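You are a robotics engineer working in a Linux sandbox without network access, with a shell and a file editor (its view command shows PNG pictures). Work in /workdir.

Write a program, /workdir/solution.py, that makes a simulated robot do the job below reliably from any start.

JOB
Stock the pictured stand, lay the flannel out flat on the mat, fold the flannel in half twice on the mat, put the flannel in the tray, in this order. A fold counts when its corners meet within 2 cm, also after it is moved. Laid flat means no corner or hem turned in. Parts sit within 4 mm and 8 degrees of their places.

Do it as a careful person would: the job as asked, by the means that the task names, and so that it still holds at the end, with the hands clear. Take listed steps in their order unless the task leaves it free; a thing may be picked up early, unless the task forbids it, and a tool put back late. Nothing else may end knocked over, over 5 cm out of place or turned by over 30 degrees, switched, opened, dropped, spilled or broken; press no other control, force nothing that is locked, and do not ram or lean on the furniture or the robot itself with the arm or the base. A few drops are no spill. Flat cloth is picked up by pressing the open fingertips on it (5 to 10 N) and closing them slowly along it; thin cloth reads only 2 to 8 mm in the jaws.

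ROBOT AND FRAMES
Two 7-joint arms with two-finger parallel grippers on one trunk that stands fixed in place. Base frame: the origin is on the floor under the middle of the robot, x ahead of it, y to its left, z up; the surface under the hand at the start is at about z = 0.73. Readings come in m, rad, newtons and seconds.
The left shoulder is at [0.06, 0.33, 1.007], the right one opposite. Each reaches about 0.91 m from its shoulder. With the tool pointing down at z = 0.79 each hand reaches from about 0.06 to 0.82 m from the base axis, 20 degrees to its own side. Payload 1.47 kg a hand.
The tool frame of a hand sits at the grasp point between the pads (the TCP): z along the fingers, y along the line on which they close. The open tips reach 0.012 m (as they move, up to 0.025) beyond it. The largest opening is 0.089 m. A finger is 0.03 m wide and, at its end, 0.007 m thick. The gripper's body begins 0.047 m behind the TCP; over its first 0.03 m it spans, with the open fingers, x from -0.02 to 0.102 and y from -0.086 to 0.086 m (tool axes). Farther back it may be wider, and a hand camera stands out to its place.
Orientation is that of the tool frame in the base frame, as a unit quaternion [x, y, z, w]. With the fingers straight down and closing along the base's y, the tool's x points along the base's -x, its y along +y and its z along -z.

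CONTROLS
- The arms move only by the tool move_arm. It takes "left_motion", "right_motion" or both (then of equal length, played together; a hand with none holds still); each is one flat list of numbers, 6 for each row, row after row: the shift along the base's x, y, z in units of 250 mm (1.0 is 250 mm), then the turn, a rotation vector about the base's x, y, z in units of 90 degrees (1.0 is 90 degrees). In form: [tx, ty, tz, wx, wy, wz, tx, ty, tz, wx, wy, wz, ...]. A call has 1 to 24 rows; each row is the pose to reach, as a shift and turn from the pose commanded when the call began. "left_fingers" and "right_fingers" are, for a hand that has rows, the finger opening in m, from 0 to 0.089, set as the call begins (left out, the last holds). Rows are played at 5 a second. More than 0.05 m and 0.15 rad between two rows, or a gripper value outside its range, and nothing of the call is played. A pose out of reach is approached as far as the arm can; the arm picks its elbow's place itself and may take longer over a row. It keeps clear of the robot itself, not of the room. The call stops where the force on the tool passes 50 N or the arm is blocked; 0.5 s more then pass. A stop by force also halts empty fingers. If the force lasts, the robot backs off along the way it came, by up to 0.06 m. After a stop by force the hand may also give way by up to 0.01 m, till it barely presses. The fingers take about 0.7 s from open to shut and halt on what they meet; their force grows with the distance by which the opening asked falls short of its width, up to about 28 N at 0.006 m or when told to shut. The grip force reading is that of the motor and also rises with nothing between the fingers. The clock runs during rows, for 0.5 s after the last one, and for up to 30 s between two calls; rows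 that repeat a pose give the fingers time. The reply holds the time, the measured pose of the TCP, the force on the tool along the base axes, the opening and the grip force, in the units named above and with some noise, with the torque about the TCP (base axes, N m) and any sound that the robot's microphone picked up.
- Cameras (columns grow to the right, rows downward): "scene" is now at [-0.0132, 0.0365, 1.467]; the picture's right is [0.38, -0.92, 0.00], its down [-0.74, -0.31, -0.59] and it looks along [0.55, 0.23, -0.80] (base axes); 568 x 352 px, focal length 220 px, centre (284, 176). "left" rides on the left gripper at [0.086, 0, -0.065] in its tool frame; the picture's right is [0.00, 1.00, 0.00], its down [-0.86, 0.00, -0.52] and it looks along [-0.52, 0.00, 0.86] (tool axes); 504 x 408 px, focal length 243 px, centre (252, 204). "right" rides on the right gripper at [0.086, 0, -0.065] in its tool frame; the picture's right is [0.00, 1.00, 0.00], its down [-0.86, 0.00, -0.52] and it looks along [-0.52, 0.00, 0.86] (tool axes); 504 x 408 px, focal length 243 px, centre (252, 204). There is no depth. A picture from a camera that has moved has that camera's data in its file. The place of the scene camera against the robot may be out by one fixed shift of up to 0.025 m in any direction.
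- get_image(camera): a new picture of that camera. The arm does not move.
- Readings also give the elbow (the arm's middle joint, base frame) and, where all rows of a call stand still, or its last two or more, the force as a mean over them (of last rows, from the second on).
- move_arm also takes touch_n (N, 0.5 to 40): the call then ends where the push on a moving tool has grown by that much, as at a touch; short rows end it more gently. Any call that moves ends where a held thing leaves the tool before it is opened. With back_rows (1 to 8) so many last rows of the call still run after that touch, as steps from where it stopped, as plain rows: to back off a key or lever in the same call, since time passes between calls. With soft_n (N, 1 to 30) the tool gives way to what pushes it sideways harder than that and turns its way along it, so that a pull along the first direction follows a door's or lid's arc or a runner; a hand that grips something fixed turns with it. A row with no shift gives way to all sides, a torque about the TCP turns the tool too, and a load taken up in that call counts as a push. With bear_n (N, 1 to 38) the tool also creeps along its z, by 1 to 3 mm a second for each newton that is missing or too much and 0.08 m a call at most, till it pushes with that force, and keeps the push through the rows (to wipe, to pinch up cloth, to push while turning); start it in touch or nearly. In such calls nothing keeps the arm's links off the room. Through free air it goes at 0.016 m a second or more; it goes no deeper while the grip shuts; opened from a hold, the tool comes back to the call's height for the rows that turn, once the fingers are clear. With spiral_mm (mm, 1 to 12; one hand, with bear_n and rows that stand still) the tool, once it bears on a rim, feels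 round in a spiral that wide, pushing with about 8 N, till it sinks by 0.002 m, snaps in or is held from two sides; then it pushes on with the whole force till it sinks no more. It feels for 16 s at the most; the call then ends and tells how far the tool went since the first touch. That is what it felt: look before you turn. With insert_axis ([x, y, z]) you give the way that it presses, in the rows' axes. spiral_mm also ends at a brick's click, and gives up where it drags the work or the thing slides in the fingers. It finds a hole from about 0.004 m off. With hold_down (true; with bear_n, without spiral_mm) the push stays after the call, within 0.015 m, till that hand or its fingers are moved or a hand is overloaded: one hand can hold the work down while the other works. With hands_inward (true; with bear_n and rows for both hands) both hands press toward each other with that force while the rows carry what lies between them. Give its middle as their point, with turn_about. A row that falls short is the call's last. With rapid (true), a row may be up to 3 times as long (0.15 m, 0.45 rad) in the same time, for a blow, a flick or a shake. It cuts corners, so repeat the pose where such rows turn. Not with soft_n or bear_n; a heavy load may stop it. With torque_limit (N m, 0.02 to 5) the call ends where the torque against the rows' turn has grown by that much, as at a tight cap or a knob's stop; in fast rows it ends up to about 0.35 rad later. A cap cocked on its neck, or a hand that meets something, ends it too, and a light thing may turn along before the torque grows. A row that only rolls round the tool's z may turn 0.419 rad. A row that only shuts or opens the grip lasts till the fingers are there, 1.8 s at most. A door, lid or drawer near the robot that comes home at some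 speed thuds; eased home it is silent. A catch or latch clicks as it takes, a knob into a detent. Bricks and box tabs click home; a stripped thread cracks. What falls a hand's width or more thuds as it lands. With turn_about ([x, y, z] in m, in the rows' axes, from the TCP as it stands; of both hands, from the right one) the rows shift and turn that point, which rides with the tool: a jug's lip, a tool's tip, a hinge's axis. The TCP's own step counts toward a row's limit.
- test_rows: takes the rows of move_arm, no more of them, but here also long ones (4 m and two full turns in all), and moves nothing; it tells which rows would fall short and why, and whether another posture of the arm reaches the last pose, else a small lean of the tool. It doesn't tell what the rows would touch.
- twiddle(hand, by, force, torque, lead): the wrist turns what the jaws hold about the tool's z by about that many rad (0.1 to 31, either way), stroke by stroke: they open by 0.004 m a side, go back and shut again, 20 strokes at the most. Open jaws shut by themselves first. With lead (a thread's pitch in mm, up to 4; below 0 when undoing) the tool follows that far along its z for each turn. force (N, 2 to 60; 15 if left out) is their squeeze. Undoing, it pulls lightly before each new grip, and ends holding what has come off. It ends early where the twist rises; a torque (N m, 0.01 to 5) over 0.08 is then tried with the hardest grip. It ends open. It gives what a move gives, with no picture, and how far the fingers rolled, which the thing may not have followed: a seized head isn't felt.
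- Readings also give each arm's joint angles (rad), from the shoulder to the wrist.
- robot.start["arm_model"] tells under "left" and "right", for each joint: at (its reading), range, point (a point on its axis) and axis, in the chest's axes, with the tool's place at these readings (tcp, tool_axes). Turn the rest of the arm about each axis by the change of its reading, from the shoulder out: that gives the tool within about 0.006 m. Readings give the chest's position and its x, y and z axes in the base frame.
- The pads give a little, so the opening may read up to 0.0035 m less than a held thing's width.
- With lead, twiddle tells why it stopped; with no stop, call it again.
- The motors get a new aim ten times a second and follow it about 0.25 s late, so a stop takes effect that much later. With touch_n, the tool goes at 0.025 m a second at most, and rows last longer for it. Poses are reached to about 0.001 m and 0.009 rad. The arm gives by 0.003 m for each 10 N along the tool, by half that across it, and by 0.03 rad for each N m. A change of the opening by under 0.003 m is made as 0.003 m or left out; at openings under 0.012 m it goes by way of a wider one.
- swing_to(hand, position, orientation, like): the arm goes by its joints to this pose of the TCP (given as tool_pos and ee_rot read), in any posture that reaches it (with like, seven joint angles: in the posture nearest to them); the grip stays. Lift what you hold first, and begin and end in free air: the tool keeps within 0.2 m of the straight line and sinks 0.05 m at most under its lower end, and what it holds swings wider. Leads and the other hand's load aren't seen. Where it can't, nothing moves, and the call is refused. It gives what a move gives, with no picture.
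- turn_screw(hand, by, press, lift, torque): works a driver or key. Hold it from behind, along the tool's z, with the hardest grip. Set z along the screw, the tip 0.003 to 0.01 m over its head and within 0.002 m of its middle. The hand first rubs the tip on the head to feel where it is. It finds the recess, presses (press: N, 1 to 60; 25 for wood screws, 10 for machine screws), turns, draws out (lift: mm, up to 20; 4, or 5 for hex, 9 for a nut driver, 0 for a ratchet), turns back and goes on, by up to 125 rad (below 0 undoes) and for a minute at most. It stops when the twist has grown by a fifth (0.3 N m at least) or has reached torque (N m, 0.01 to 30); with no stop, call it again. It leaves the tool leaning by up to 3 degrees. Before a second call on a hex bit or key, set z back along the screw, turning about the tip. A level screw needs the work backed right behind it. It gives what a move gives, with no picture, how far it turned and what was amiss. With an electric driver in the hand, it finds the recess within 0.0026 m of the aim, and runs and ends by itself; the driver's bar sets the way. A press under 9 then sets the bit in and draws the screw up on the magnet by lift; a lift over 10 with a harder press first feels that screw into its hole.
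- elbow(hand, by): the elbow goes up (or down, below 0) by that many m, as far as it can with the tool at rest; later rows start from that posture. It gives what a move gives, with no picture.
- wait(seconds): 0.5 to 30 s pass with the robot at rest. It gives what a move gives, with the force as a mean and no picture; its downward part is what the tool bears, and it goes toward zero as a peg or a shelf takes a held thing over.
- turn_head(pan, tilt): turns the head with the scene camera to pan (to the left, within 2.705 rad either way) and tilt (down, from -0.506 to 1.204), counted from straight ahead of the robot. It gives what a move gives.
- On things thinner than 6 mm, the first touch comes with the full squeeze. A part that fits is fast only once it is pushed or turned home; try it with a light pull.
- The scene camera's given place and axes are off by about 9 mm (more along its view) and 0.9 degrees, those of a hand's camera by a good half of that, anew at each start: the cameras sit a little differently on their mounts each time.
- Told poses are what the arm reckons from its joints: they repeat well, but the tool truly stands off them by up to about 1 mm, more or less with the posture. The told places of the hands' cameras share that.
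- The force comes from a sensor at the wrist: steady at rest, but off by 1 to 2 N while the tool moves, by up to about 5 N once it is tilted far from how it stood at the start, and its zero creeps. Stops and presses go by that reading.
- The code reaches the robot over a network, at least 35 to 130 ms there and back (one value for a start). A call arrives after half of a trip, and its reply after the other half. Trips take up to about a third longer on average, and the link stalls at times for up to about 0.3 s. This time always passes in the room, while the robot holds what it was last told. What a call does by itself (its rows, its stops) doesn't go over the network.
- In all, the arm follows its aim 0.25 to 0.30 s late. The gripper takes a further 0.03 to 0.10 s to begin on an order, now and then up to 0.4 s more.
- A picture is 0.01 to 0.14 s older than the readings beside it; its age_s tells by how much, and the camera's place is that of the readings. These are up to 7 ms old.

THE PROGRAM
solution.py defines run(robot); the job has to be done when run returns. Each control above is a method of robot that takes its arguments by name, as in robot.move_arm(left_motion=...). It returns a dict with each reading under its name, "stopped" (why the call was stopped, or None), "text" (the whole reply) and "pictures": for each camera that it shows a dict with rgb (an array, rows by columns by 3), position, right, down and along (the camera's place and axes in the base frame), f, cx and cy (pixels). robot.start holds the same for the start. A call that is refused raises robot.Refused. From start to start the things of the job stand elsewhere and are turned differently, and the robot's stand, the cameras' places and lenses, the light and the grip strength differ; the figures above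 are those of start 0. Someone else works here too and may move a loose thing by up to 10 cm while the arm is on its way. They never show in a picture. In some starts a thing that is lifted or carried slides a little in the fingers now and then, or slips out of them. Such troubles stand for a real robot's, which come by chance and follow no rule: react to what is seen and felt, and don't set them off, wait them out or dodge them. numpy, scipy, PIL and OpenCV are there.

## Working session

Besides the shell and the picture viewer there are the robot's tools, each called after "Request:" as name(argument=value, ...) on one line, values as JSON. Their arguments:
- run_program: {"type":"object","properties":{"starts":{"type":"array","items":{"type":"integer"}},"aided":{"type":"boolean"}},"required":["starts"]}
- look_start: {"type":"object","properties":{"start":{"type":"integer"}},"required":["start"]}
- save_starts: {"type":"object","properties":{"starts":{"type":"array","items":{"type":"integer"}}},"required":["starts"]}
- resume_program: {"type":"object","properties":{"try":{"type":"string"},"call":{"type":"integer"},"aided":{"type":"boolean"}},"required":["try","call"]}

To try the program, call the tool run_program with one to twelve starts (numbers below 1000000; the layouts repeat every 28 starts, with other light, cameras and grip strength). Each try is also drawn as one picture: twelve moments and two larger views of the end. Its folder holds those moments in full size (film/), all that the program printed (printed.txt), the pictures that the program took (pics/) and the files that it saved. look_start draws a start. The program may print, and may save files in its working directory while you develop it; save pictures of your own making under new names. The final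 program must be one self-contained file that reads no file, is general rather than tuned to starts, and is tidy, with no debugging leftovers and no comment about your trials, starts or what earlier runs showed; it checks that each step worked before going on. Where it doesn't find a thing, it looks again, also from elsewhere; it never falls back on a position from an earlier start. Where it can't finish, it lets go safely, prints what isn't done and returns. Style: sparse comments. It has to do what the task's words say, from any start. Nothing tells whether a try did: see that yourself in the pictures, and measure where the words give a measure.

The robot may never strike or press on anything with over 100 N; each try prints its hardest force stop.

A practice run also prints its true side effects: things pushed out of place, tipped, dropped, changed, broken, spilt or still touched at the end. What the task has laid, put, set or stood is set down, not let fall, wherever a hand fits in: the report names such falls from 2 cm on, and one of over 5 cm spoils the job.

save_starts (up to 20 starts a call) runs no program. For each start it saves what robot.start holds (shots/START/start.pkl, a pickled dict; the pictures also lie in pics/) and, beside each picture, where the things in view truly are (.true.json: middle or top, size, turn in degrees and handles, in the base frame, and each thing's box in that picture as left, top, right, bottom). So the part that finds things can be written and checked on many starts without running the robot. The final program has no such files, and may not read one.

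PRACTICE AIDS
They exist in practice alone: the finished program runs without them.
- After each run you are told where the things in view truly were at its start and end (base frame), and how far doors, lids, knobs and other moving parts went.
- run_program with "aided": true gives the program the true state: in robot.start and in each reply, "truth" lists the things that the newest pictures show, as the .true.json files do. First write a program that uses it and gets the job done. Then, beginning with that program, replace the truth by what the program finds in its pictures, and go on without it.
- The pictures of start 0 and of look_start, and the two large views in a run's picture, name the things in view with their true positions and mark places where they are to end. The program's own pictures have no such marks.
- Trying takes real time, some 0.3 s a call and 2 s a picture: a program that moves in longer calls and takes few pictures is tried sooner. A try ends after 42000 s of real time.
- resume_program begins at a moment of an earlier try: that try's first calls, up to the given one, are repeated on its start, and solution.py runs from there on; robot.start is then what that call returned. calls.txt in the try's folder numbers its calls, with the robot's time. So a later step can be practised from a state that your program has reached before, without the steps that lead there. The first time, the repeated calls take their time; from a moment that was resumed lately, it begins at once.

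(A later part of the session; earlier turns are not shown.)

```bash
cd /workdir; cat src/25_shape.py
```

```text
# ---------------------------------------------------------------- rigid things

def line(a, b, face, other_face, rounding=0.0, spacing=0.003):
    """Samples of an edge; each row holds a point, the tangent, the normals of the two faces, the rounding and whether it is sunken."""
    a, b = np.asarray(a, float), np.asarray(b, float)
    count = max(2, round(norm(b - a) / spacing))
    return np.array([vec(a + (b - a) * (k + 0.5) / count, unit(b - a), face, other_face, rounding, 0) for k in range(count)])


def ring(z, radius, cap, wall=1.0, x=0.0):
    return np.array([vec(vec(x, 0) + radius * heading(a), z, left_of(heading(a)), 0, cap * UP, wall * heading(a), 0, 0, wall < 0)
                     for a in np.arange(0, 2 * PI, 0.003 / radius)])


def frame(z, size, cap, wall=1.0, x=0.0, **options):
    corners = np.array([[1, 1], [-1, 1], [-1, -1], [1, -1]]) * np.asarray(size) / 2 + [x, 0]
    return np.vstack([line(vec(a, z), vec(b, z), cap * UP, vec(wall * left_of(unit(a - b)), 0), **options)
                      for a, b in zip(corners, np.roll(corners, -1, 0))])


def posts(low, high, size, **options):
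    return np.vstack([line(vec(corner * size / 2, low), vec(corner * size / 2, high), (corner[0], 0, 0), (0, corner[1], 0), **options)
                      for corner in grid((-1, 1), (-1, 1))])


class Shape:
    """A box, disc, rim or tent with the edges that pictures show of it; berth is the room that a hand leaves it."""

    def __init__(self, name, form, size, berth, *edges):
        self.name, self.form, self.size, self.berth, self.edges = name, form, np.array(size), berth, np.vstack(edges)


POCKET_X = {"tin": -0.056, "block": 0.009, "rouge": 0.0675}
POCKET_DEPTH = 0.014
STAND = Shape("stand", "box", (0.19, 0.08, 0.022), 0.0015,
              frame(0.011, (0.19, 0.08), 1, spacing=0.005), ring(0.011, 0.0265, 1, 0, POCKET_X["tin"]),
              frame(0.011, (0.0355, 0.0515), 1, 0, POCKET_X["block"]), frame(0.011, (0.0235, 0.0235), 1, 0, POCKET_X["rouge"]))
TIN = Shape("tin", "disc", (0.052, 0.052, 0.032), 0.003,
            ring(0.016, 0.0245, 1), ring(0.011, 0.023, 1, -1), ring(0.0083, 0.026, 0), ring(-0.0157, 0.0255, -1))
LID = Shape("lid", "disc", (0.055, 0.055, 0.011), 0.003, ring(0.0056, 0.0255, 1), ring(-0.0055, 0.027, -1))
BLOCK = Shape("block", "box", (0.034, 0.05, 0.038), 0.003,
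              frame(0.0137, (0.0245, 0.0407), 1, rounding=0.004), posts(-0.008, 0.0137, (0.0245, 0.0407), rounding=0.004),
              frame(-0.019, (0.034, 0.0497), -1), frame(-0.011, (0.032, 0.05), 0))
ROUGE = Shape("rouge", "box", (0.022, 0.022, 0.055), 0.003,
              frame(0.027, (0.0213, 0.0213), 1), frame(-0.027, (0.0213, 0.0213), -1), posts(-0.027, 0.027, (0.0213, 0.0213)))
BOARD = Shape("board", "box", (0.33, 0.21, 0.01), 0.001, frame(0.005, (0.33, 0.21), 1, spacing=0.005))
MAT = Shape("mat", "box", (0.41, 0.44, 0.0), 0.0, frame(0, (0.41, 0.44), 1, spacing=0.005))
TRAY = Shape("tray", "rim", (0.235, 0.235, 0.022), 0.003, frame(0.011, (0.235, 0.235), 1, spacing=0.005))
LEAFLET = Shape("leaflet", "tent", (0.193, 0.42, 0.265), 0.009, frame(-0.1325, (0.193, 0.42), 1))
PARTS = (TIN, LID, BLOCK, ROUGE)


class Thing:
    """A shape with the place of its middle and its turn; score is the share of its edges that the pictures showed."""

    def __init__(self, shape, p, rot, score=0.0):
        self.shape, self.p, self.rot, self.score = shape, np.array(p, float), rot, score

    @property
    def axis(self):
        return self.rot.apply(UP)

    @property
    def tilt(self):
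        return np.arccos(np.clip(self.axis[2], -1, 1))

    @property
    def level(self):
        return np.abs(self.rot.as_matrix()[2]).max() > 0.99999

    @property
    def yaw(self):
        return angle_of(self.rot.apply([1, 0, 0]))

    def point(self, local):
        return self.p + self.rot.apply(local)

    def local(self, points):
        return self.rot.apply(points - self.p, inverse=True)

    def inside(self, other):
        """This thing in the frame of a pose or of another thing."""
        return Thing(self.shape, other.rot.apply(self.p - other.p, inverse=True), other.rot.inv() * self.rot, self.score)

    def carried_by(self, other):
        return Thing(self.shape, other.point(self.p), other.rot * self.rot, self.score)

    def hull(self):
        if self.shape.form == "disc":
            return self.point([vec(heading(a), z) * self.shape.size / 2 for a in np.arange(16) * PI / 8 for z in (-1, 1)])
        return self.point(grid(np.linspace(-1, 1, 9 if self.shape is STAND else 3), (-1, 0, 1), (-1, 1)) * self.shape.size / 2)

    def distance(self, points):
        """How far points are from the surface; below 0 inside."""
        local, half = self.local(points), self.shape.size / 2
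        over = np.abs(local) - half
        if self.shape.form == "disc":
            over = np.column_stack([norm(local[:, :2]) - half[0], over[:, 2]])
        elif self.shape.form == "rim":
            over = np.column_stack([np.abs(over[:, :2].max(1) + 0.006) - 0.006, over[:, 2]])
        elif self.shape.form == "tent":
            over[:, 0] += (local[:, 2] + half[2]) * half[0] / (2 * half[2])
        return norm(np.maximum(over, 0)) + np.minimum(over.max(1), 0)

    def inset(self, places):
        """How far places lie inside the outline of a level box; below 0 outside."""
        places = np.atleast_2d(places)[:, :2]
        return np.min(self.shape.size[:2] / 2 - np.abs(self.local(np.insert(places, 2, self.p[2], 1))[:, :2]), 1)

    def edges_in(self, view):
        """The points of the edges that a view shows, their pixels and the ways across them in the picture."""
        turn, edges = self.rot.as_matrix().T, self.shape.edges
        sight = turn @ (view.eye - self.p) - edges[:, :3]
        front = np.column_stack([np.sum(sight * edges[:, k:k + 3], 1) > 0 for k in (6, 9)])
        keep = np.select([edges[:, 12] > 0, edges[:, 13] > 0], [front[:, 0] != front[:, 1], front.all(1)], front.any(1))
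        edges, sight = edges[keep], sight[keep]
        out = np.cross(edges[:, 3:6], sight)
        out *= (np.sign(np.sum(out * (edges[:, 6:9] + edges[:, 9:12]), 1)) / (norm(out) + 1e-9))[:, None]
        points = self.p + (edges[:, :3] + edges[:, 12:13] * out) @ turn
        pixels = view.project(points)
        along = view.project(points + 1e-4 * edges[:, 3:6] @ turn) - pixels
        keep = view.shows(pixels)
        return points[keep], pixels[keep], (along[:, ::-1] * [1, -1] / (norm(along)[:, None] + 1e-12))[keep]


# ---------------------------------------------------------------- finding them by their edges

LOOSE = np.diag([1e3] * 3 + [10] * 3)
LEVEL = np.diag([1e3, 1e3, 1e10, 1e8, 1e8, 10])
RESTING = np.diag([1e3, 1e3, 1e6, 1e8, 1e8, 10])


def nearest_edges(view, pixels, across, span):
    """How far off the likeliest edge lies across each pixel, and how clear it is (0 to 1)."""
    steps = np.arange(-span - 1, span + 1.1, 0.5)
    profile = sample(view.smooth, pixels[:, None] + across[:, None] * steps[:, None])
    slope = norm(profile[:, 2:] - profile[:, :-2]) / profile.mean((1, 2))[:, None]
    clear = slope / (slope + 0.1)
    crests = (slope[:, 1:-1] >= slope[:, 2:]) & (slope[:, 1:-1] >= slope[:, :-2])
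    best = np.argmax(crests * clear[:, 1:-1] * np.exp(-0.7 * (steps[2:-2] / span) ** 2), 1)
    rows = np.arange(len(best))
    before, top, after = (slope[rows, best + k] for k in range(3))
    fraction = np.clip((after - before) / (2 * (2 * top - before - after) + 1e-9), -0.5, 0.5)
    return steps[best + 2] + 0.5 * fraction, crests[rows, best] * clear[rows, best + 1]


def fit(thing, views, spans=(6, 5, 4, 3, 2, 2, 1.5), trust=LOOSE):
    """Moves a thing till its edges lie on those of the pictures; trust (6 x 6) holds it to where it starts."""
    first = thing
    for span in spans:
        rows, misses, weights = [], [], []
        for view in views:
            points, pixels, across = thing.edges_in(view)
            if len(points) < 5:
                continue
            miss, clear = nearest_edges(view, pixels, across, span)
            pull = np.column_stack([across * view.f, np.sum(across * (view.centre - pixels), 1)]) @ view.axes.T
            pull /= ((points - view.eye) @ view.axes[:, 2])[:, None]
            rows.append(np.hstack([pull, np.cross(points - thing.p, pull)]))
            misses.append(miss)
            weights.append(clear)
        if not rows:
            return Thing(thing.shape, thing.p, thing.rot)
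        rows, misses, weights = np.vstack(rows), np.hstack(misses), np.hstack(weights)
        strayed, step = vec(thing.p - first.p, (thing.rot * first.rot.inv()).as_rotvec()), np.zeros(6)
        for _ in range(3):
            weighted = rows.T * weights ** 2 / (1 + ((misses - rows @ step) / (0.35 * span)) ** 2)
            step = np.linalg.solve(weighted @ rows + trust, weighted @ misses - trust @ strayed)
        score = np.sum(rises(weights, 0.15, 0.5) * np.exp(-0.6 * (misses - rows @ step) ** 2)) / (len(weights) + 6)
        thing = Thing(thing.shape, thing.p + step[:3], Rot.from_rotvec(step[3:]) * thing.rot, score)
    return thing


def best_of(things):
    return max(things, key=lambda thing: thing.score)


def peaks(values, count, apart):
    """The pixels of the highest local maxima."""
    rows, cols = np.nonzero(values == ndimage.maximum_filter(values, apart))
    return np.column_stack([cols, rows])[np.argsort(-values[rows, cols])[:count]]


def mean_on(plan, views, images):
    """The mean of the views' images on a plan; what only one view shows counts less."""
    drawn = [plan.draw(view, image) for view, image in zip(views, images)]
    shown = np.maximum(sum(seen for _, seen in drawn), min(1.5, len(views)))
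    return (sum(image * seen for image, seen in drawn) / shown).astype(np.float32)


def edge_field(plan, views):
    """Edges on a plan as complex numbers: the size is how clear they are, the angle twice their normal's."""
    field = 0
    for view in views:
        image, seen = plan.draw(view, np.log(view.smooth))
        rise_y, rise_x = (cv2.Sobel(image, -1, *order) / 8 for order in ((1, 0), (0, 1)))
        way = np.sum((rise_x + 1j * rise_y) ** 2, 2)
        field = field + ndimage.binary_erosion(seen) * way / (np.abs(way) + 0.04 ** 2)
    return ndimage.gaussian_filter(field, 1.0).astype(np.complex64)


def sweep(shape, z, views, middle, size, yaws, count):
    """The likeliest places of a level shape whose first edge is at height z."""
    plan = Plan(middle, size, 0.003, z)
    field, reach, found = edge_field(plan, views), int(norm(shape.size) / 2 / plan.cell) + 1, []
    for yaw in yaws:
        points, tangents = (turned(yaw).apply(shape.edges[:, k:k + 3]) for k in (0, 3))
        stamp = np.zeros((2 * reach + 1,) * 2, np.complex64)
        stamp[tuple(np.round(reach - points[:, :2] / plan.cell).astype(int).T)] = -(tangents[:, 0] + 1j * tangents[:, 1]) ** 2
        match = sum(cv2.filter2D(part(field).copy(), -1, part(stamp).copy(), borderType=cv2.BORDER_CONSTANT) for part in (np.real, np.imag))
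        row, col = np.unravel_index(match.argmax(), match.shape)
        found.append(Thing(shape, vec(plan.place([col, row]), z - shape.edges[0, 2]), turned(yaw), match.max()))
    return sorted(found, key=lambda thing: -thing.score)[:count]


def find_level(shape, views, middle, yaws):
    guesses = sweep(shape, TABLE + shape.size[2], views, middle, 0.8, yaws, 3)
    return best_of(fit(guess, views, (4, 3, 2, 2), LEVEL) for guess in guesses)


def find_mat(views):
    """The mat lies square to the table and is cooler in colour than the wood round it."""
    plan = Plan((0.47, 0.2), 0.9, 0.003)
    warmth = mean_on(plan, views, [view.tones[..., 1:].sum(2) for view in views])
    inner, middle, outer = (cv2.boxFilter(warmth, -1, tuple(round(side / plan.cell) + band for side in MAT.size[1::-1]), normalize=False)
                            for band in (-8, 0, 8))
    place = plan.place(peaks(outer - 2 * middle + inner, 1, 3)[0])
    return fit(Thing(MAT, vec(place, TABLE), Rot.identity()), views, (4, 3, 2, 2), LEVEL)


def find_stand(views, middle, size):
    tried = []
    for view in views:
        for guess in sweep(STAND, BOARD_TOP + 0.02, [view], middle, size, np.arange(0, 2 * PI, PI / 30), 2):
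            guess = fit(guess, [view], (6, 4, 3, 2), np.diag([1e3, 1e3, 1e6, 1e4, 100, 10]))
            tried.append(fit(guess, views))
    stand = best_of(tried)
    return stand if stand.tilt > 0.03 else fit(Thing(STAND, stand.p, turned(stand.yaw)), views, (2, 2, 1.5), RESTING)


def likeness(shape, view):
    """How much each pixel has the colour of a part or of the leaflet's paper (0 to 1)."""
    bright, red, green = view.tones.transpose(2, 0, 1)
    if shape is LID:
        return rises(-red, 0.1, 0.35)
    if shape is ROUGE:
        return rises(red - 0.5 * green, 0.35, 0.55) * rises(green, -0.2, -0.05)
    light = rises(bright - np.median(bright), 0.1, 0.55)
    if shape is BLOCK:
        return light * rises(green, 0.18, 0.33) * rises(-red, -0.45, -0.33)
    return light * rises(-green, -0.38, -0.26) * rises(green, -0.15, -0.05) * rises(-np.abs(red - 0.1), -0.3, -0.18)


def attitudes(shape, lean):
    """The ways in which a part may lie level, and those in which it may be propped on an edge."""
    upright = [turned(a) for a in np.arange(1 if shape.form == "disc" else 3 if shape is ROUGE else 6) * PI / 6]
    falls = {ROUGE: [(0, 1)], TIN: [(0, 1), (0, 2)], BLOCK: [(0, 1), (1, 0), (0, 2)], LID: []}[shape] if shape is ROUGE or lean > 0.4 else []
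    fallen = [turned(a) * Rot.from_rotvec(PI / 2 * vec(axis, 0)) for axis in falls for a in np.arange(8 if shape is ROUGE else 16) * PI / 8]
    leans = [Rot.from_rotvec(lean * vec(heading(a + lean), 0)) for a in np.arange(6) * PI / 3]
    return upright + fallen, upright + (fallen if shape is ROUGE else [lean * rot for lean in leans for rot in upright])


def settled(shape, rot, place, floor):
    thing = Thing(shape, vec(place[:2], 0), rot)
    return Thing(shape, vec(place[:2], floor - thing.hull()[:, 2].min()), rot)


def middle_of(views, colours, spot, radius):
    """Where the sight lines to the middles of a patch of colour meet."""
    for _ in range(4):
        normal, pulled = 0.02 * np.outer(UP, UP) + 1e-6 * np.eye(3), 0.02 * spot[2] * UP + 1e-6 * spot
        for view, colour in zip(views, colours):
            offsets = grid(*[np.linspace(-1, 1, 21)] * 2)
            pixels = view.project(spot) + offsets * view.f * radius / norm(spot - view.eye)
            weights = sample(colour, pixels[None])[0] * view.shows(pixels) * (norm(offsets) < 1) + 1e-6
            ray = unit(view.rays(weights @ pixels / weights.sum()))
            across = (np.eye(3) - np.outer(ray, ray)) * min(1, weights.mean() / 0.1)
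            normal, pulled = normal + across, pulled + across @ view.eye
        spot = np.linalg.solve(normal, pulled)
    return spot


def fit_part(shape, views, spot, lean):
    """The best fit of a part near a spot: level on the table or the board, unless it clearly fits better otherwise."""
    level, propped = attitudes(shape, lean)
    flats = [fit(settled(shape, rot, spot, floor), views, (8, 6, 4, 3, 2), RESTING) for rot in level for floor in (TABLE, BOARD_TOP)]
    flat = fit(max(flats, key=lambda thing: thing.score - 0.08 * (thing.tilt > 2)), views, (3, 2, 2, 1.5), RESTING)
    free = best_of(fit(Thing(shape, spot - rot.apply(coloured_point(shape)), rot), views, (6, 5, 4, 3, 2)) for rot in propped)
    free = best_of(fit(guess, views, (3, 2, 2, 1.5)) for guess in (free, flat))
    differs = norm(free.p - flat.p) > 0.005 or np.abs(free.rot.as_matrix()[2]).max() < 0.997
    return free if differs and free.score > flat.score + 0.04 else flat


def coloured_point(shape):
    return vec(0, 0, 0.012 if shape is TIN else 0)


def find_part(shape, views, middle, size):
    """The best fit of a part at the spots that have its colour."""
    colours = [likeness(shape, view) for view in views]
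    plan = Plan(middle, size, 0.003, BOARD_TOP + shape.size[2] * 0.5)
    heat = mean_on(plan, views, colours)
    heat = cv2.GaussianBlur(heat, (0, 0), 3.5) - cv2.GaussianBlur(heat, (0, 0), 12)
    tried = []
    for lean, (col, row) in itertools.product((0.28, 0.45), peaks(heat, 4, 15)):
        if tried and (heat[row, col] < 0.4 * heat.max() or best_of(tried).score > 0.75 and lean > 0.4):
            continue
        spot = middle_of(views, colours, vec(plan.place([col, row]), plan.z), 0.036)
        near = sorted((view for view in views if view.shows(view.project(spot))), key=lambda view: norm(view.eye - spot))[:3]
        guess = fit_part(shape, near, spot, lean)
        inside = guess.point(coloured_point(shape) + grid((-0.007, 0.007), (-0.007, 0.007), (0,)))
        coloured = [sample(colour, view.project(inside)[None]).mean() for view, colour in zip(views, colours) if view in near]
        guess.score *= rises(np.mean(coloured or [0]), -0.2, 0.4) * (-0.015 < guess.hull()[:, 2].min() - TABLE < 0.06)
        tried.append(guess)
    return best_of(tried)


def find_leaflet(views, near=None):
    """The leaflet, from the foot of its bright front; near is where it is expected, if anywhere."""
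    plan = Plan((0.62, 0.2), 1.0, 0.005)
    paper, found = mean_on(plan, views, [likeness(LEAFLET, view) for view in views]), []
    offsets = -plan.cell * grid(np.arange(-55, 56), np.arange(-55, 56))
    possible = norm(plan.places - near.point([-LEAFLET.size[0] / 2, 0, 0])[:2]) < 0.035 if near else 1
    for yaw in np.arange(-0.6, 0.6, 0.03):
        ahead, aside = offsets @ heading(yaw), np.abs(offsets @ left_of(heading(yaw)))
        front = (ahead > 0) & (ahead < 0.03) & (aside < 0.21)
        stamp = np.where(front, 1.0, -0.7 * ((np.abs(ahead) < 0.03) & (aside < 0.25))).reshape(111, 111)
        match = possible * cv2.filter2D(paper, -1, (stamp / front.sum()).astype(np.float32), borderType=cv2.BORDER_CONSTANT)
        row, col = np.unravel_index(match.argmax(), match.shape)
        middle = plan.place([col, row]) + heading(yaw) * (LEAFLET.size[0] / 2 - 0.003)
        found.append(Thing(LEAFLET, vec(middle, TABLE + LEAFLET.size[2] / 2), turned(yaw), match.max()))
    return best_of(found)


def find_wall(views, board):
    """The y of the wall at the table's left end."""
    plan = Plan((0.5, board.hull()[:, 1].max() + 0.3), 0.56, 0.003)
    return plan.place([np.argmax(-edge_field(plan, views).real.sum(0)), 0])[1]
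```

```bash
cd /workdir; cat src/30_stand.py
```

```text
# ---------------------------------------------------------------- stocking the stand

Grasp = namedtuple("Grasp", "pose width cost")
SURE = 0.6
LID_RISE = 0.005


def grasps(thing):
    """Ways of taking a thing by two opposite sides."""
    axes, size = thing.rot.as_matrix().T, thing.shape.size
    upper = np.argmax(np.abs(axes[:, 2]))
    top = axes[upper] * np.sign(axes[upper, 2])
    if thing.shape.form != "disc":
        sides = [(sign * axes[k], size[k]) for k in range(3) for sign in (-1, 1) if k != upper and size[k] < OPEN]
    elif upper == 2:
        sides = [(thing.rot.apply(vec(heading(a), 0)), size[0]) for a in np.arange(24) * PI / 12]
    else:
        top = unit(UP - axes[2] * axes[2, 2])
        sides = [(sign * np.cross(top, axes[2]), size[0]) for sign in (-1, 1)]
    pitches = (0, -0.2, 0.2, -0.4, 0.4) + ((-0.7, 0.7, -0.95, 0.95) if thing.tilt > 0.7 else ())
    depths = [depth for depth in (0.024, 0.02, 0.016, 0.012, 0.0085, 0.006, 0.003) if 0.1 * size[upper] < depth < size[upper]]
    sides = [(across, width, 0.6 * abs(across[2])) for across, width in sides] + [
        (unit(across * [1, 1, 0]), width, 1 + 5 * abs(across[2])) for across, width in sides if 0.05 < abs(across[2]) < 0.35]
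    for (across, width, cost), pitch, depth in itertools.product(sides, pitches, depths):
        along = Rot.from_rotvec(across * pitch).apply(-unit(top - across * (top @ across)))
        p = thing.p + top * (size[upper] / 2 - depth) - along * tip_reach(width)
        pose = Pose.of(p, Rot.from_matrix(np.column_stack([np.cross(across, along), across, along])), azimuth("left", p) - PI)
        yield Grasp(pose, width, cost + 2 * abs(pitch) + 1.2 * np.log(depths[0] / depth))


def gripped(thing, pose):
    """A thing in the tool's frame, once the pads have squared it up."""
    held = thing.inside(pose)
    axes = held.rot.as_matrix().T
    across = axes[np.argmax(np.abs(axes[:, 1]))]
    if thing.shape.form == "disc":
        across = unit([0, 1, 0] - axes[2] * axes[2, 1])
    return Thing(thing.shape, held.p * [1, 0, 1], Rot.from_rotvec(np.cross(across, [0, np.sign(across[1]), 0])) * held.rot)


def twins(thing):
    """The turns in which a thing takes up the same room."""
    count = 24 if thing.shape.form == "disc" else {STAND: 1, BLOCK: 2, ROUGE: 4}[thing.shape]
    flips = [Rot.identity()] + ([Rot.from_rotvec([PI, 0, 0])] if thing.shape is ROUGE else [])
    return [Thing(thing.shape, thing.p, thing.rot * turned(2 * PI * k / count) * flip) for k in range(count) for flip in flips]


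def carrying(held, target):
    """The tool pose that brings a held thing to a target."""
    rot = target.rot * held.rot.inv()
    p = target.p - rot.apply(held.p)
    return Pose.of(p, rot, azimuth("left", p) - PI)


def slant_between(a, b):
    return np.arccos(min(1.0, abs(a.axis @ b.axis) if a.shape is ROUGE else a.axis @ b.axis))


class Stocker:
    """Puts the parts into the stand with the left hand."""

    def __init__(self, bench):
        self.bench, self.rig, self.seated = bench, bench.rig, {}
        self.held, self.width, self.shunned = None, 0.0, []

    # ---- seeing

    def note_stand(self, stand):
        self.bench.note(stand)
        for part in self.seated.values():
            self.bench.note(part.carried_by(stand))

    def seat(self, shape):
        """Where a part belongs."""
        if shape is LID:
            tin = self.bench[TIN]
            return Thing(LID, tin.point(UP * ((TIN.size[2] - LID.size[2]) / 2 + LID_RISE)), self.bench[STAND].rot)
        z = STAND.size[2] / 2 - POCKET_DEPTH + shape.size[2] / 2
        return Thing(shape, (POCKET_X[shape.name], 0, z), Rot.identity()).carried_by(self.bench[STAND])

    def close_views(self, place, height):
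        yaw = self.rig.aim["left"].yaw
        turn = 1.1 if yaw - azimuth("left", place) < -2.6 else -1.1
        return [self.bench.view_of("left", place, height, yaw + extra, 0.4) for extra in (0, turn)]

    def search(self, shape, views, middle, size):
        if shape is STAND:
            return find_stand(views, middle, size)
        views = [view.without(self.bench[other] for other in self.seated if other is not shape) for view in views]
        found, before = find_part(shape, views, middle, size), self.bench[shape].p
        in_shadow = [fit_part(shape, views, before, lean) for lean in (0.28, 0.45) if found.score < 0.75]
        return best_of([found] + [thing for thing in in_shadow if thing.score > SURE and norm(thing.p - before) < 0.008])

    def inspect(self, shape):
        """Finds a thing afresh from close by; where it is gone, looks for it from higher up and from other sides."""
        bench, place = self.bench, self.bench[shape].p
        for attempt in range(6):
            views = self.close_views(place, 0.25 if shape is STAND else 0.2)
            thing = self.search(shape, views, place, 0.34)
            dbg("inspect", shape.name, thing.score, against_truth(thing))
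            if thing.score > SURE and norm((thing.p - place)[:2]) < 0.045:
                self.note_stand(thing) if shape is STAND else bench.note(thing)
                return thing, views
            if thing.score <= SURE:
                spots = [place[:2]] + [bench[BOARD].p[:2] + [x, y - 0.1 * (attempt // 2)] for x, y in ((0.1, 0), (-0.08, 0))]
                views = [bench.view_of("left", spot, 0.34, -0.5 - k - attempt % 3, 0.2) for k, spot in enumerate(spots)]
                thing = self.search(shape, views, bench[BOARD].p - [0, 0.1 * (attempt // 2), 0], 0.7)
            place = thing.p if thing.score > 0.3 else place
        raise Trouble(f"the {shape.name} was not found")

    def in_hand(self, view):
        """Measures how the held thing sits in the fingers; False if it is not seen there."""
        pose, view = self.rig.pose("left"), view.masked(view.blank())
        tool = np.kron(np.eye(2), pose.rot.as_matrix())
        trust = tool @ np.diag([2e5, 2e5, 2e5, 3e4, 50, 3e4]) @ tool.T
        best = fit(self.held.carried_by(pose), [view], (5, 4, 3, 2, 2, 1.5), trust)
        if best.score < 0.75:
            slides = [Thing(self.held.shape, self.held.p + [x, 0, z], Rot.from_rotvec([0, pitch, 0]) * self.held.rot)
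                      for x, z, pitch in grid((-0.005, 0, 0.005), (0, 0.005, 0.01), (-0.3, -0.15, 0, 0.15, 0.3))]
            other = best_of(fit(slide.carried_by(pose), [view], (8, 6, 4, 3, 2, 1.5), trust) for slide in slides)
            best = other if other.score > best.score + 0.05 else best
        dbg("in hand", best.shape.name, best.score, (best.inside(pose).p - self.held.p) * 1000, against_truth(best))
        if best.score > 0.45:
            self.held = best.inside(pose)
        return best.score > 0.45

    def check_stand(self, view):
        """Measures the stand again; False if it is no longer about there."""
        load = [self.held.carried_by(self.rig.pose("left"))] if self.held else []
        view = view.without(load + [self.bench[shape] for shape in self.seated])
        stand = fit(self.bench[STAND], [view], (8, 6, 4, 3, 2, 2, 1.5), np.diag([1e3, 1e3, 1e6, 1e5, 1e5, 10]))
        dbg("check stand", stand.score, (stand.p - self.bench[STAND].p) * 1000, against_truth(stand))
        if stand.score > SURE:
            self.note_stand(stand)
        return stand.score > SURE

    def sits(self, shape, views):
        """Whether the pictures show the top of a part where it belongs."""
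        seat, others = self.seat(shape), [self.bench[other] for other in self.seated if other is not shape]
        top = Shape(shape.name, shape.form, shape.size, 0, shape.edges[shape.edges[:, 2] > (-1 if shape is LID else 0)])
        nearer = [view.without(thing for thing in others if thing.shape is not TIN and norm(thing.p - view.eye) < norm(seat.p - view.eye)) for view in views]
        seen = fit(Thing(top, seat.p, seat.rot), nearer, (5, 4, 3, 2, 1.5), np.diag([1e5, 1e5, 1e6, 3e3, 3e3, 100]))
        dbg("sits", shape.name, seen.score, (seen.p - seat.p) * 1000, np.degrees(slant_between(seen, seat)), against_truth(seat))
        return seen.score > 0.5 and norm(seen.p - seat.p) < 0.004 and slant_between(seen, seat) < 0.12

    # ---- planning

    def strain(self, pose, width, shape, play):
        """How awkward a pose with the fingers round a thing is; None if the hand does not fit or reach there."""
        skip = [shape] + ([TIN] if shape is LID and norm(pose.p - self.bench[TIN].p) < 0.05 else [])
        gap = min(OPEN, width + play)
        if not within_reach("left", pose) or self.bench.hand_room(pose, gap, width, skip=skip) < 0:
            return None
        room = self.bench.hand_room(pose, gap, width, skip=skip + [BOARD, STAND], floor=0)
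        failed = sum(norm(pose.p - other.p) < 0.02 and (pose.rot * other.rot.inv()).magnitude() < 0.35 for other in self.shunned)
        return 2 * failed + (1 - rises(room, 0, 0.015)) + (1 - rises(wrist_slack("left", pose), 0.3, 0.8)) + 2 * (1 - rises(reach_slack("left", pose), 0, 0.04))

    def placing(self, held, width, targets, start, most_lean):
        """The easiest pose that sets a held thing on one of the targets, with its cost and that target."""
        options = [(carrying(held, target), target) for target in targets]
        options = sorted(((0.25 * abs(pose.yaw - start.yaw) + 2 * norm(pose.lean), pose, target) for pose, target in options
                          if norm(pose.lean) < most_lean), key=lambda option: option[0])
        best = (np.inf, None, None)
        for cost, pose, target in options:
            if cost > best[0]:
                break
            strain = self.strain(pose, width, held.shape, 0.01)
            if strain is not None and cost + strain < best[0]:
                best = (cost + strain, pose, target)
        return best

    def rate(self, thing, targets, most_lean):
        """The cost of the easiest grasp that also allows setting the thing on one of the targets, and that grasp."""
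        yaw, best = self.rig.aim["left"].yaw, (np.inf, None)
        ranked = sorted((grasp._replace(cost=grasp.cost + 0.08 * abs(grasp.pose.yaw - yaw)) for grasp in grasps(thing)), key=lambda grasp: grasp.cost)
        for grasp in ranked:
            if grasp.cost > best[0]:
                break
            strain = self.strain(grasp.pose, grasp.width, thing.shape, 0.014)
            if strain is not None and grasp.cost + strain < best[0]:
                cost = grasp.cost + strain + self.placing(gripped(thing, grasp.pose), grasp.width, targets, grasp.pose, most_lean)[0]
                best = min(best, (cost, grasp), key=lambda option: option[0])
        return best

    def plan(self, thing):
        """A grasp, and the places to set the part on first if it cannot go straight into the stand."""
        seat = self.seat(thing.shape)
        grasp, places = self.rate(thing, twins(seat), 0.45)[1] if slant_between(thing, seat) < 0.7 else None, None
        if grasp is None:
            places = self.free_places(thing.shape, thing.p)
            grasp = self.rate(thing, places, 1.0)[1]
        if grasp is None and thing.tilt > 0.7:
            places = self.halfway_places(places)
            grasp = self.rate(thing, places, 1.0)[1]
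        if grasp is None:
            raise Trouble(f"there is no room to grip the {thing.shape.name}")
        return grasp, places

    def free_places(self, shape, near):
        """A part upright in all turns on the most open spot of the board."""
        board = self.bench[BOARD]
        spots = board.point(grid(np.arange(-0.12, 0.121, 0.01), np.arange(-0.06, 0.061, 0.01), [0.005 + shape.size[2] / 2]))
        room = np.min([thing.distance(spots) for other, thing in self.bench.things.items() if other not in (shape, BOARD, MAT)], 0)
        spot = spots[np.argmax(np.minimum(room, 0.07) - 0.1 * norm(spots - near))]
        return [twin for yaw in ([0] if shape.form == "disc" else np.arange(4) * PI / 8) for twin in twins(Thing(shape, spot, turned(yaw)))]

    def halfway_places(self, upright):
        """The ways of laying a part on its side from which it can most easily be stood up on one of these places."""
        shape, spot = upright[0].shape, upright[0].p
        falls = [Rot.from_rotvec(PI / 2 * axis) for axis in np.eye(3)[:2 if shape is BLOCK else 1]]
        places = [settled(shape, turned(yaw) * fall, spot, BOARD_TOP) for yaw in np.arange(12) * PI / 6 for fall in falls]
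        costs = [self.rate(place, upright, 1.0)[0] for place in places]
        return [twin for place, cost in zip(places, costs) if cost < min(costs) + 1.5 for twin in twins(place)]

    def firm_place(self, stand):
        """The nearest place off the mat where the board bears the stand under all its pockets; None if it had best stay."""
        bench, board, options = self.bench, self.bench[BOARD], []
        for x, y, turn in grid(np.arange(-0.13, 0.131, 0.01), np.arange(-0.07, 0.071, 0.01), np.arange(-1.6, 1.61, 0.2)):
            place = Thing(STAND, vec(board.point([x, y, 0])[:2], BOARD_TOP + STAND.size[2] / 2), turned(stand.yaw + turn))
            shift = norm((place.p - stand.p)[:2])
            options.append((shift + 0.06 * abs(turn) + 0.04 * (shift > 0.046 or abs(turn) > 0.5), place))
        best = (self.in_the_way(stand) - 0.04 if self.is_firm(stand) else np.inf, None)
        for cost, place in sorted(options, key=lambda option: option[0]):
            if cost > best[0]:
                break
            if self.is_firm(place, 0.004):
                hull = place.hull()
                room = min(bench[shape].distance(hull).min() for shape in PARTS)
                cost += 3 * max(0, 0.035 - room) + self.in_the_way(place)
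                if room > 0.008 and cost < best[0] and self.rate(stand, [place], 0.45)[1]:
                    best = (cost, place)
        return best[1]

    def in_the_way(self, stand):
        return 6 * max(0, self.bench[MAT].inset(stand.hull()).max() - 0.012)

    def is_firm(self, stand, margin=0.0):
        feet = stand.point([(-0.08, -0.015, 0), (-0.08, 0.015, 0), (0.08, -0.01, 0), (0.08, 0.01, 0)])
        borne = self.bench[BOARD].inset(feet).min() > margin or stand.p[2] < BOARD_TOP + 0.004
        return stand.tilt < 0.03 and borne and norm((feet - SHOULDER["left"])[:, :2]).max() < 0.67 - 2 * margin

    # ---- handling

    def holds(self):
        if self.held and self.rig.gap("left") < self.width - 0.007:
            self.bench.note(self.held.carried_by(self.rig.pose("left")))
            self.held = None
        return self.held is not None

    def take(self, thing, views, grasp):
        """Grips a thing, after a last look at it from just above."""
        rig, gap = self.rig, min(OPEN, grasp.width + 0.014)
        if not self.bench.travel("left", grasp.pose.backed(0.045), fingers=min(OPEN, gap + 0.02)):
            self.shunned.append(grasp.pose)
            return False
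        view = rig.look("left")
        seen = fit(thing, [view], (6, 4, 3, 2), np.diag([1e5, 1e5, 1e7, 1e3, 1e3, 10]))
        dbg("last look", seen.score, (seen.p - thing.p) * 1000, against_truth(seen))
        if seen.score < 0.5 or norm(seen.p - thing.p) > 0.004:
            return False
        thing, held = fit(thing, views + [view], (3, 2, 1.5), RESTING if thing.level else LOOSE), thing.inside(grasp.pose)
        pose = carrying(held, thing)
        rig.go("left", pose.backed(0.028), fingers=gap, rest=2)
        if not rig.go("left", pose, step=0.004, rest=2, touch_n=5) and norm(rig.pose("left").p - pose.p) > 0.003:
            self.shunned.append(grasp.pose)
            rig.go("left", grasp.pose.backed(0.045))
            return False
        rig.stay("left", 2, fingers=grasp.width + 0.004)
        rig.stay("left", 3, fingers=grasp.width - 0.012)
        dbg("gripped", rig.gap("left"), rig.force("left"))
        if abs(rig.gap("left") - grasp.width) > 0.007:
            rig.stay("left", 2, fingers=gap)
            rig.go("left", pose.backed(0.045))
            return False
        self.held, self.width = gripped(thing, rig.pose("left")), rig.gap("left")
        rig.go("left", pose.moved(0.012 * UP), step=0.004, rest=2)
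        return self.holds()

    def release(self):
        pose = self.rig.pose("left")
        thing = self.bench.note(self.held.carried_by(pose))
        self.rig.stay("left", 3, fingers=self.width + 0.011)
        self.held = None
        self.rig.go("left", pose.backed(0.03), pose.backed(0.03).moved(0.02 * UP), step=0.012, rest=2)
        return thing

    def lower(self, pose, past):
        """Lowers the held thing toward a pose till it is borne. Returns how far above the pose it stopped."""
        self.rig.go("left", pose.moved(-past * UP), step=max(0.0013, past / 40), rest=1, touch_n=3)
        return self.rig.pose("left").p[2] - pose.p[2]

    def set_down(self, targets):
        """Sets the held thing on one of the targets, or as it is where it is if none can be reached."""
        rig = self.rig
        if self.held.shape is not STAND:
            self.in_hand(rig.look("left"))
        pose = self.placing(self.held, self.width, targets, rig.aim["left"], 1.0)[1]
        if pose is None:
            load = self.held.carried_by(rig.aim["left"])
            shift = vec((targets[0].p - load.p)[:2], BOARD_TOP - load.hull()[:, 2].min())
            pose = rig.aim["left"].moved(shift)
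        arrived = self.bench.travel("left", pose.moved(0.012 * UP), self.held)
        if self.holds():
            self.lower(pose if arrived else rig.pose("left"), 0.015 if arrived else 0.15)
            self.release()

    def let_go(self):
        """Sets whatever the hand still holds on a free spot of the board."""
        if self.holds():
            self.set_down(self.free_places(self.held.shape, self.rig.pose("left").p))

    def aim_at(self, shape):
        return self.placing(self.held, self.width, twins(self.seat(shape)), self.rig.aim["left"], 0.5)[1]

    def hover(self, shape):
        """Holds the part beside its place and measures both in one picture. Returns whether both were seen."""
        bench, pose = self.bench, self.aim_at(shape)
        if pose is None:
            return False
        spots = [pose.moved(vec(ahead * heading(pose.yaw), up)) for ahead in (0.05, 0.025, 0) for up in np.arange(0.022, 0.07, 0.006)]
        for spot in spots:
            points = spot.point(np.vstack([hand_points(round(self.width, 3), 0), self.held.hull()]))
            if within_reach("left", spot) and bench.room(points, [shape]) > 0.006:
                bench.travel("left", spot, self.held)
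                break
        if not self.holds():
            return False
        view = self.rig.look("left")
        return self.in_hand(view) and self.check_stand(view)

    def line_up(self, shape, depth):
        """Brings the part just over its place, correcting for slides. Returns the pose that seats it."""
        for attempt in range(3):
            pose, before = self.aim_at(shape), self.held
            if pose is None:
                return None
            above = pose.moved(self.bench[STAND].axis * (depth + 0.004))
            if attempt == 0:
                self.bench.travel("left", above, self.held)
            if not (self.rig.settle("left", above) and self.holds() and self.in_hand(self.rig.look("left"))):
                return None
            if norm(self.held.p - before.p) < 0.001 and slant_between(self.held, before) < 0.03:
                self.held = before
                return pose
        return None

    def insert(self, shape):
        """Sinks the held part into its pocket, or the lid onto the tin, feeling for the way in if it meets the rim."""
        rig, depth = self.rig, LID.size[2] - LID_RISE if shape is LID else POCKET_DEPTH
        pose = self.hover(shape) and self.line_up(shape, depth)
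        if not pose:
            return False
        left = self.lower(pose, 0.004)
        dbg("lowered", shape.name, left, rig.force("left"))
        if left > 0.0035:
            rig.stay("left", 2, bear_n=10, spiral_mm=4, insert_axis=(-self.bench[STAND].axis).tolist())
            left = rig.pose("left").p[2] - pose.p[2]
            dbg("spiral", left, rig.sounds)
        if left > 0.0035:
            rig.go("left", rig.pose("left").moved(0.02 * UP), step=0.005, rest=2)
            return False
        if self.holds():
            self.release()
        self.seated[shape] = self.seat(shape).inside(self.bench[STAND])
        self.note_stand(self.bench[STAND])
        view = rig.look("left")
        if self.check_stand(view) and self.sits(shape, [view]) or self.sits(shape, self.inspect(STAND)[1]):
            return True
        del self.seated[shape]
        return False

    def press_lid(self):
        """Presses the middle of the lid with the shut fingertips till it snaps home."""
        rig = self.rig
        for attempt in range(3):
            if "snap" in rig.sounds:
                return True
            if attempt and not self.sits(LID, self.inspect(STAND)[1]):
                return False
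            top, yaw = self.bench[LID].point(UP * LID.size[2] / 2), rig.aim["left"].yaw
            poses = [Pose.by_point(top, yaw + turn, lean * unit((top - SHOULDER["left"])[:2])) for lean, turn in grid((0, 0.15, 0.3), (0, 1, -1, 2, -2))]
            pose = next((pose for pose in poses if self.strain(pose, 0.0, LID, 0.0) is not None), poses[0])
            if self.bench.travel("left", pose.moved(0.015 * UP), fingers=0):
                rig.go("left", pose.moved(-0.006 * UP), step=0.002, rest=1, touch_n=4)
                dbg("lid touch", rig.pose("left").p[2] - pose.p[2])
                for force in (15, 24, 29, 34, 38, 38):
                    if "snap" not in rig.sounds:
                        rig.stay("left", 5, bear_n=force, insert_axis=[0, 0, -1])
                        dbg("press", force, rig.pose("left").p[2] - pose.p[2], rig.force("left"), rig.sounds)
                rig.go("left", pose.moved(0.03 * UP), step=0.01, rest=2)
        return "snap" in rig.sounds or self.sits(LID, self.inspect(STAND)[1])

    def steady_stand(self):
        """A stand that hangs over the board's edge would rock or be in the flannel's way, so it is set further onto the board."""
        for _ in range(4):
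            stand, views = self.inspect(STAND)
            place = self.firm_place(stand)
            if place is None:
                return
            dbg("moving stand", place.p - stand.p, place.yaw - stand.yaw)
            if self.take(stand, views, self.rate(stand, [place], 0.45)[1]):
                self.set_down([place])

    def stock(self, shape):
        for _ in range(9):
            self.bench.unwind("left")
            thing, views = self.inspect(shape)
            grasp, places = self.plan(thing)
            dbg("grasp", shape.name, not places, grasp.pose.p, grasp.pose.yaw, grasp.pose.lean, grasp.width, grasp.cost)
            if not self.take(thing, views, grasp):
                continue
            if places:
                self.set_down(places)
                continue
            self.rig.sounds = ""
            if self.insert(shape):
                if shape is not LID or self.press_lid():
                    return
                del self.seated[LID]
            self.let_go()
            self.inspect(STAND)
        raise Trouble(f"the {shape.name} could not be put into its place")

    def run(self):
        self.steady_stand()
        for _ in range(3):
            for shape in PARTS:
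                if shape not in self.seated:
                    self.stock(shape)
            views = self.inspect(STAND)[1]
            self.seated = {shape: part for shape, part in self.seated.items() if shape is TIN or self.sits(shape, views)}
            if len(self.seated) == len(PARTS):
                return
        raise Trouble("the parts do not stay in their places")
```

```bash
cd /workdir; sed -n 275,322p src/50_cloth.py; cat dev/devtools.py; cat dev/exp_c3.py; cat dev/build.sh
```

```text
            self.carry({hand: [Stop(self.tips(hand)[:2] + end - middle[:2] - short * way, height, self.rig.aim[hand].yaw)
                               for short, height in path] for hand in pinches}, way, 0.025, rest=1)
            self.holding = pinches
            self.release(way, 0.03)


class Folder(Hands):
    """Spreads the flannel, folds it twice and lays it in the tray."""
    HANDY = vec(0.38, 0.16)
    MOST_STEPS = 24

    def __init__(self, bench):
        super().__init__(bench)
        self.place, self.laid_edge = bench[MAT].p[:2], []
        self.passes, self.repeats = 0, 0

    def look(self, height=0.42, top=HEM.top):
        """The whole outline from above; where it is cut off or missing, the hand looks again from elsewhere."""
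        bench, place = self.bench, self.place
        hand = "left" if place[1] > 0.03 else "right"
        bench.park(other_hand(hand))
        bench.unwind(hand)
        for attempt, shift in enumerate([(0, 0), (0, 0), (0.05, -0.15), (-0.1, 0.15), (0.1, 0.1), (-0.1, -0.1)]):
            view = bench.view_of(hand, place, height + 0.02 * attempt, -PI / 2, 0.12)
            outline = Outline(view, place, 0.9, bench.support(place) - TABLE + top)
            if outline.whole and (norm(outline.middle - place) < 0.07 or attempt > 1):
                self.place = outline.middle
                dbg("outline %.3f uneven %.1f" % (outline.area / SIDE ** 2, 1000 * outline.unevenness()), outline.size, cloth_truth())
                return outline
            place, height = outline.middle if outline.found else bench[MAT].p[:2] + shift, 0.42
        raise Trouble("the flannel was not found")

    def spot(self, toward, length, width, run_up):
        """A handy place on the mat for a rectangle that is laid along a heading, clear of other things and with room for the run-up."""
        bench, options = self.bench, []
        rim = np.array([vec(place * [length, width] / 2, 0.008) for place in grid(*[np.linspace(-1, 1, 11)] * 2) if np.abs(place).max() > 0.99])
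        touchdown = grid([-length / 2 - run_up], np.linspace(-width, width, 11) / 2, [0])
        leeway = MAT.size[:2] / 2 - turned(toward).apply(rim).max(0)[:2]
        for x, y, turn in grid(np.linspace(-leeway[0], leeway[0], 17), np.linspace(-leeway[1], leeway[1], 23), (-0.1, -0.05, 0, 0.05, 0.1)):
            middle = bench[MAT].p + [x, y, 0]
            points, line = (turned(toward + turn).apply(part) + middle for part in (rim, touchdown))
            rooms = vec(bench[MAT].inset(points).min() + 0.006, -bench[TRAY].inset(points).max() - 0.02, 0.003 - bench[BOARD].inset(points).max(),
                        bench[STAND].distance(points).min(), bench[LEAFLET].distance(points).min() - 0.04)
            short = max(0, bench[TRAY].inset(line).max() + 0.005, bench[LEAFLET].inset(line).max() + 0.005)
            handiness = 2 * np.abs(middle[:2] - self.HANDY).sum() + 0.5 * abs(turn) + 10 * max(0, middle[1] - 0.3)
            options.append((np.exp(-rooms / 0.012).sum() + handiness + 6 * short, Spot(middle[:2], heading(toward + turn), max(0.03, run_up - short))))
        return min(options, key=lambda option: option[0])[1]

# ---- development only
import builtins, os, pickle, time
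np.set_printoptions(precision=4, suppress=True, linewidth=200)
START = int(os.getcwd().split('start')[-1].split('_')[0]) if 'start' in os.getcwd() else 0
_log = open('log.txt', 'w') if 'runs' in os.getcwd() else None
def print(*a):
    builtins.print(*a, file=_log, flush=True)
TRUTH = {}
class Spy:
    """Logs calls and saves pictures."""
    STD = ('tool_pos', 'ee_rot', 'wrist_force', 'moment', 'finger_gap', 'finger_force', 'joint angles', 'elbow:', 'mean force', 'joints allow', 'chest', 'head pan', 'stops so far')
    def __init__(s, robot):
        s.r = robot; s.start = robot.start; s.Refused = robot.Refused; s.n = 0; s.last = robot.start; s.calls = open('trace.txt', 'w')
        TRUTH.update({t['name']: t for t in robot.start.get('truth', [])})
    def __getattr__(s, name):
        def call(**k):
            import sys
            f = sys._getframe(1); chain = []
            while f and len(chain) < 6:
                if f.f_code.co_name not in ('play', 'move', 'go', 'stay', 'look', '<module>', '<dictcomp>', '<listcomp>'): chain.append(f.f_code.co_name)
                if f.f_code.co_name == 'run': break
                f = f.f_back
            r = getattr(s.r, name)(**k); s.n += 1
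            TRUTH.update({t['name']: t for t in r.get('truth', [])})
            extra = [l for l in r['text'].split('\n') if not l.startswith('t:') and not any(x in l[:32] for x in s.STD) and l != 'taken']
            if name == 'get_image':
                p = r['pictures'][k['camera']]
                pickle.dump({**p, 'truth': {t['name']: t for t in r.get('truth', [])}, 'state': {a: b for a, b in s.last.items() if a not in ('pictures', 'truth', 'text')}, 'by': chain}, open('p%03d_%s_%s.pkl' % (s.n, k['camera'], chain[0]), 'wb'))
                line = k['camera']
            elif 't' in r:
                s.last = r
                line = 't=%.1f ' % r['t'] + str({a: b for a, b in k.items() if 'motion' not in a})
                for h in HANDS:
                    if h + '_motion' in k or k.get('hand') == h:
                        line += ' | %s %s F%s g%s/%s J%s' % (h[0], r[h + '_tool_pos'], r.get(h + '_mean force', r[h + '_wrist_force']), r[h + '_finger_gap'], r[h + '_finger_force'], np.round(r[h + '_joint angles'], 1).tolist())
            else: line = ''
            s.calls.write('%d %s %s %s %s\n' % (s.n, '<'.join(chain[:3]), name, line, extra or '')); s.calls.flush()
            if name != 'test_rows' and any(('out of reach' in l or 'passed its limit' in l or 'blocked' in l) for l in extra): print('!!', s.n, chain[:2], str(extra)[:200])
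            return r
        return call

NAMES = {'stand': 'polishing stand', 'tin': 'wax tin', 'lid': 'wax tin lid', 'block': 'buffing block', 'rouge': 'rouge bar', 'board': 'polishing board'}
def against_truth(t):
    T = TRUTH.get(NAMES.get(t.shape.name, t.shape.name))
    if not T: return ''
    return '[%s t%.1f/%d%s]' % (((t.p - T.get('centre', T.get('top'))) * 1000).round(1), np.degrees(t.tilt), T.get('tilt', 0),
                                '' if t.shape.form == 'disc' else ' y%.1f' % wrap(np.degrees(t.yaw) - T['yaw'], 0, 90))
def errors(bench):
    return '\n'.join('%s %.2f %s' % (s.name, t.score, against_truth(t)) for s, t in bench.things.items())
def cloth_truth():
    t = TRUTH.get('flannel')
    if not t: return ''
    c = np.array(t['own_corners']); worst = 1000 * max(norm(a - b) for a in c for b in c)
    pairs = sorted(1000 * norm(c[i] - c[j]) for i in range(4) for j in range(i))[:2]
    return 'open %s top %s %s own %s' % (t['lies_open'], t['top_z'], 'ALL %.0f' % worst if worst < 90 else 'PAIRS %.0f %.0f' % tuple(pairs) if pairs[1] < 60 else '', ' '.join('%d,%d,%d' % tuple(np.round((np.array(c) - [0, 0, .73]) * 1000)) for c in t['own_corners']))
dbg = print
def dbg_look(folder, tag, hands=None):
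    if not TRUTH: return
    def call():
        for h in (hands or sorted(folder.holding) or HANDS): folder.rig.look(h)
    call.__code__ = call.__code__.replace(co_name='dbg' + tag)
    call()
    print(tag, cloth_truth(), [folder.rig.pose(h).point([0, 0, .0255]) for h in sorted(folder.holding)], [folder.rig.gap(h) for h in sorted(folder.holding)])
def corner_truth(p):
    t = TRUTH.get('flannel')
    if not t: return ''
    c = np.array(t['own_corners']); k = np.argmin(norm(c[:, :2] - p))
    return 'c%d%s' % (k, np.round((c[k] - vec(p, TABLE)) * 1000).astype(int).tolist())

_run = run
class Capped(Spy):
    def __getattr__(s, name):
        if s.last['t'] > 1100: raise Trouble('time cap')
        return Spy.__getattr__(s, name)
_survey = Bench.survey
def _told(bench):
    _survey(bench)
    print(errors(bench), '\nwall', bench.wall - bench[MAT].p[1], bench.rig.mount)
Bench.survey = _told
_stock = Stocker.run
def _stocked(self):
    _stock(self); print('STOCKED t=%.0f' % self.rig.now['t'])
Stocker.run = _stocked
def run(robot):
    spy = Capped(robot)
    _run(spy)
    builtins.print('end t=%.0f' % spy.last['t'], cloth_truth())
#!/bin/bash
# build.sh -> final program (dbg lines stripped);  build.sh exp.py -> dev program
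cd /workdir
if [ -z "$1" ]; then cat src/*.py | grep -vE '^\s*dbg(_look)?\(' > solution.py; else cat src/*.py dev/devtools.py "$@" > solution.py; fi
python3 -c "import ast;ast.parse(open('solution.py').read())"
```

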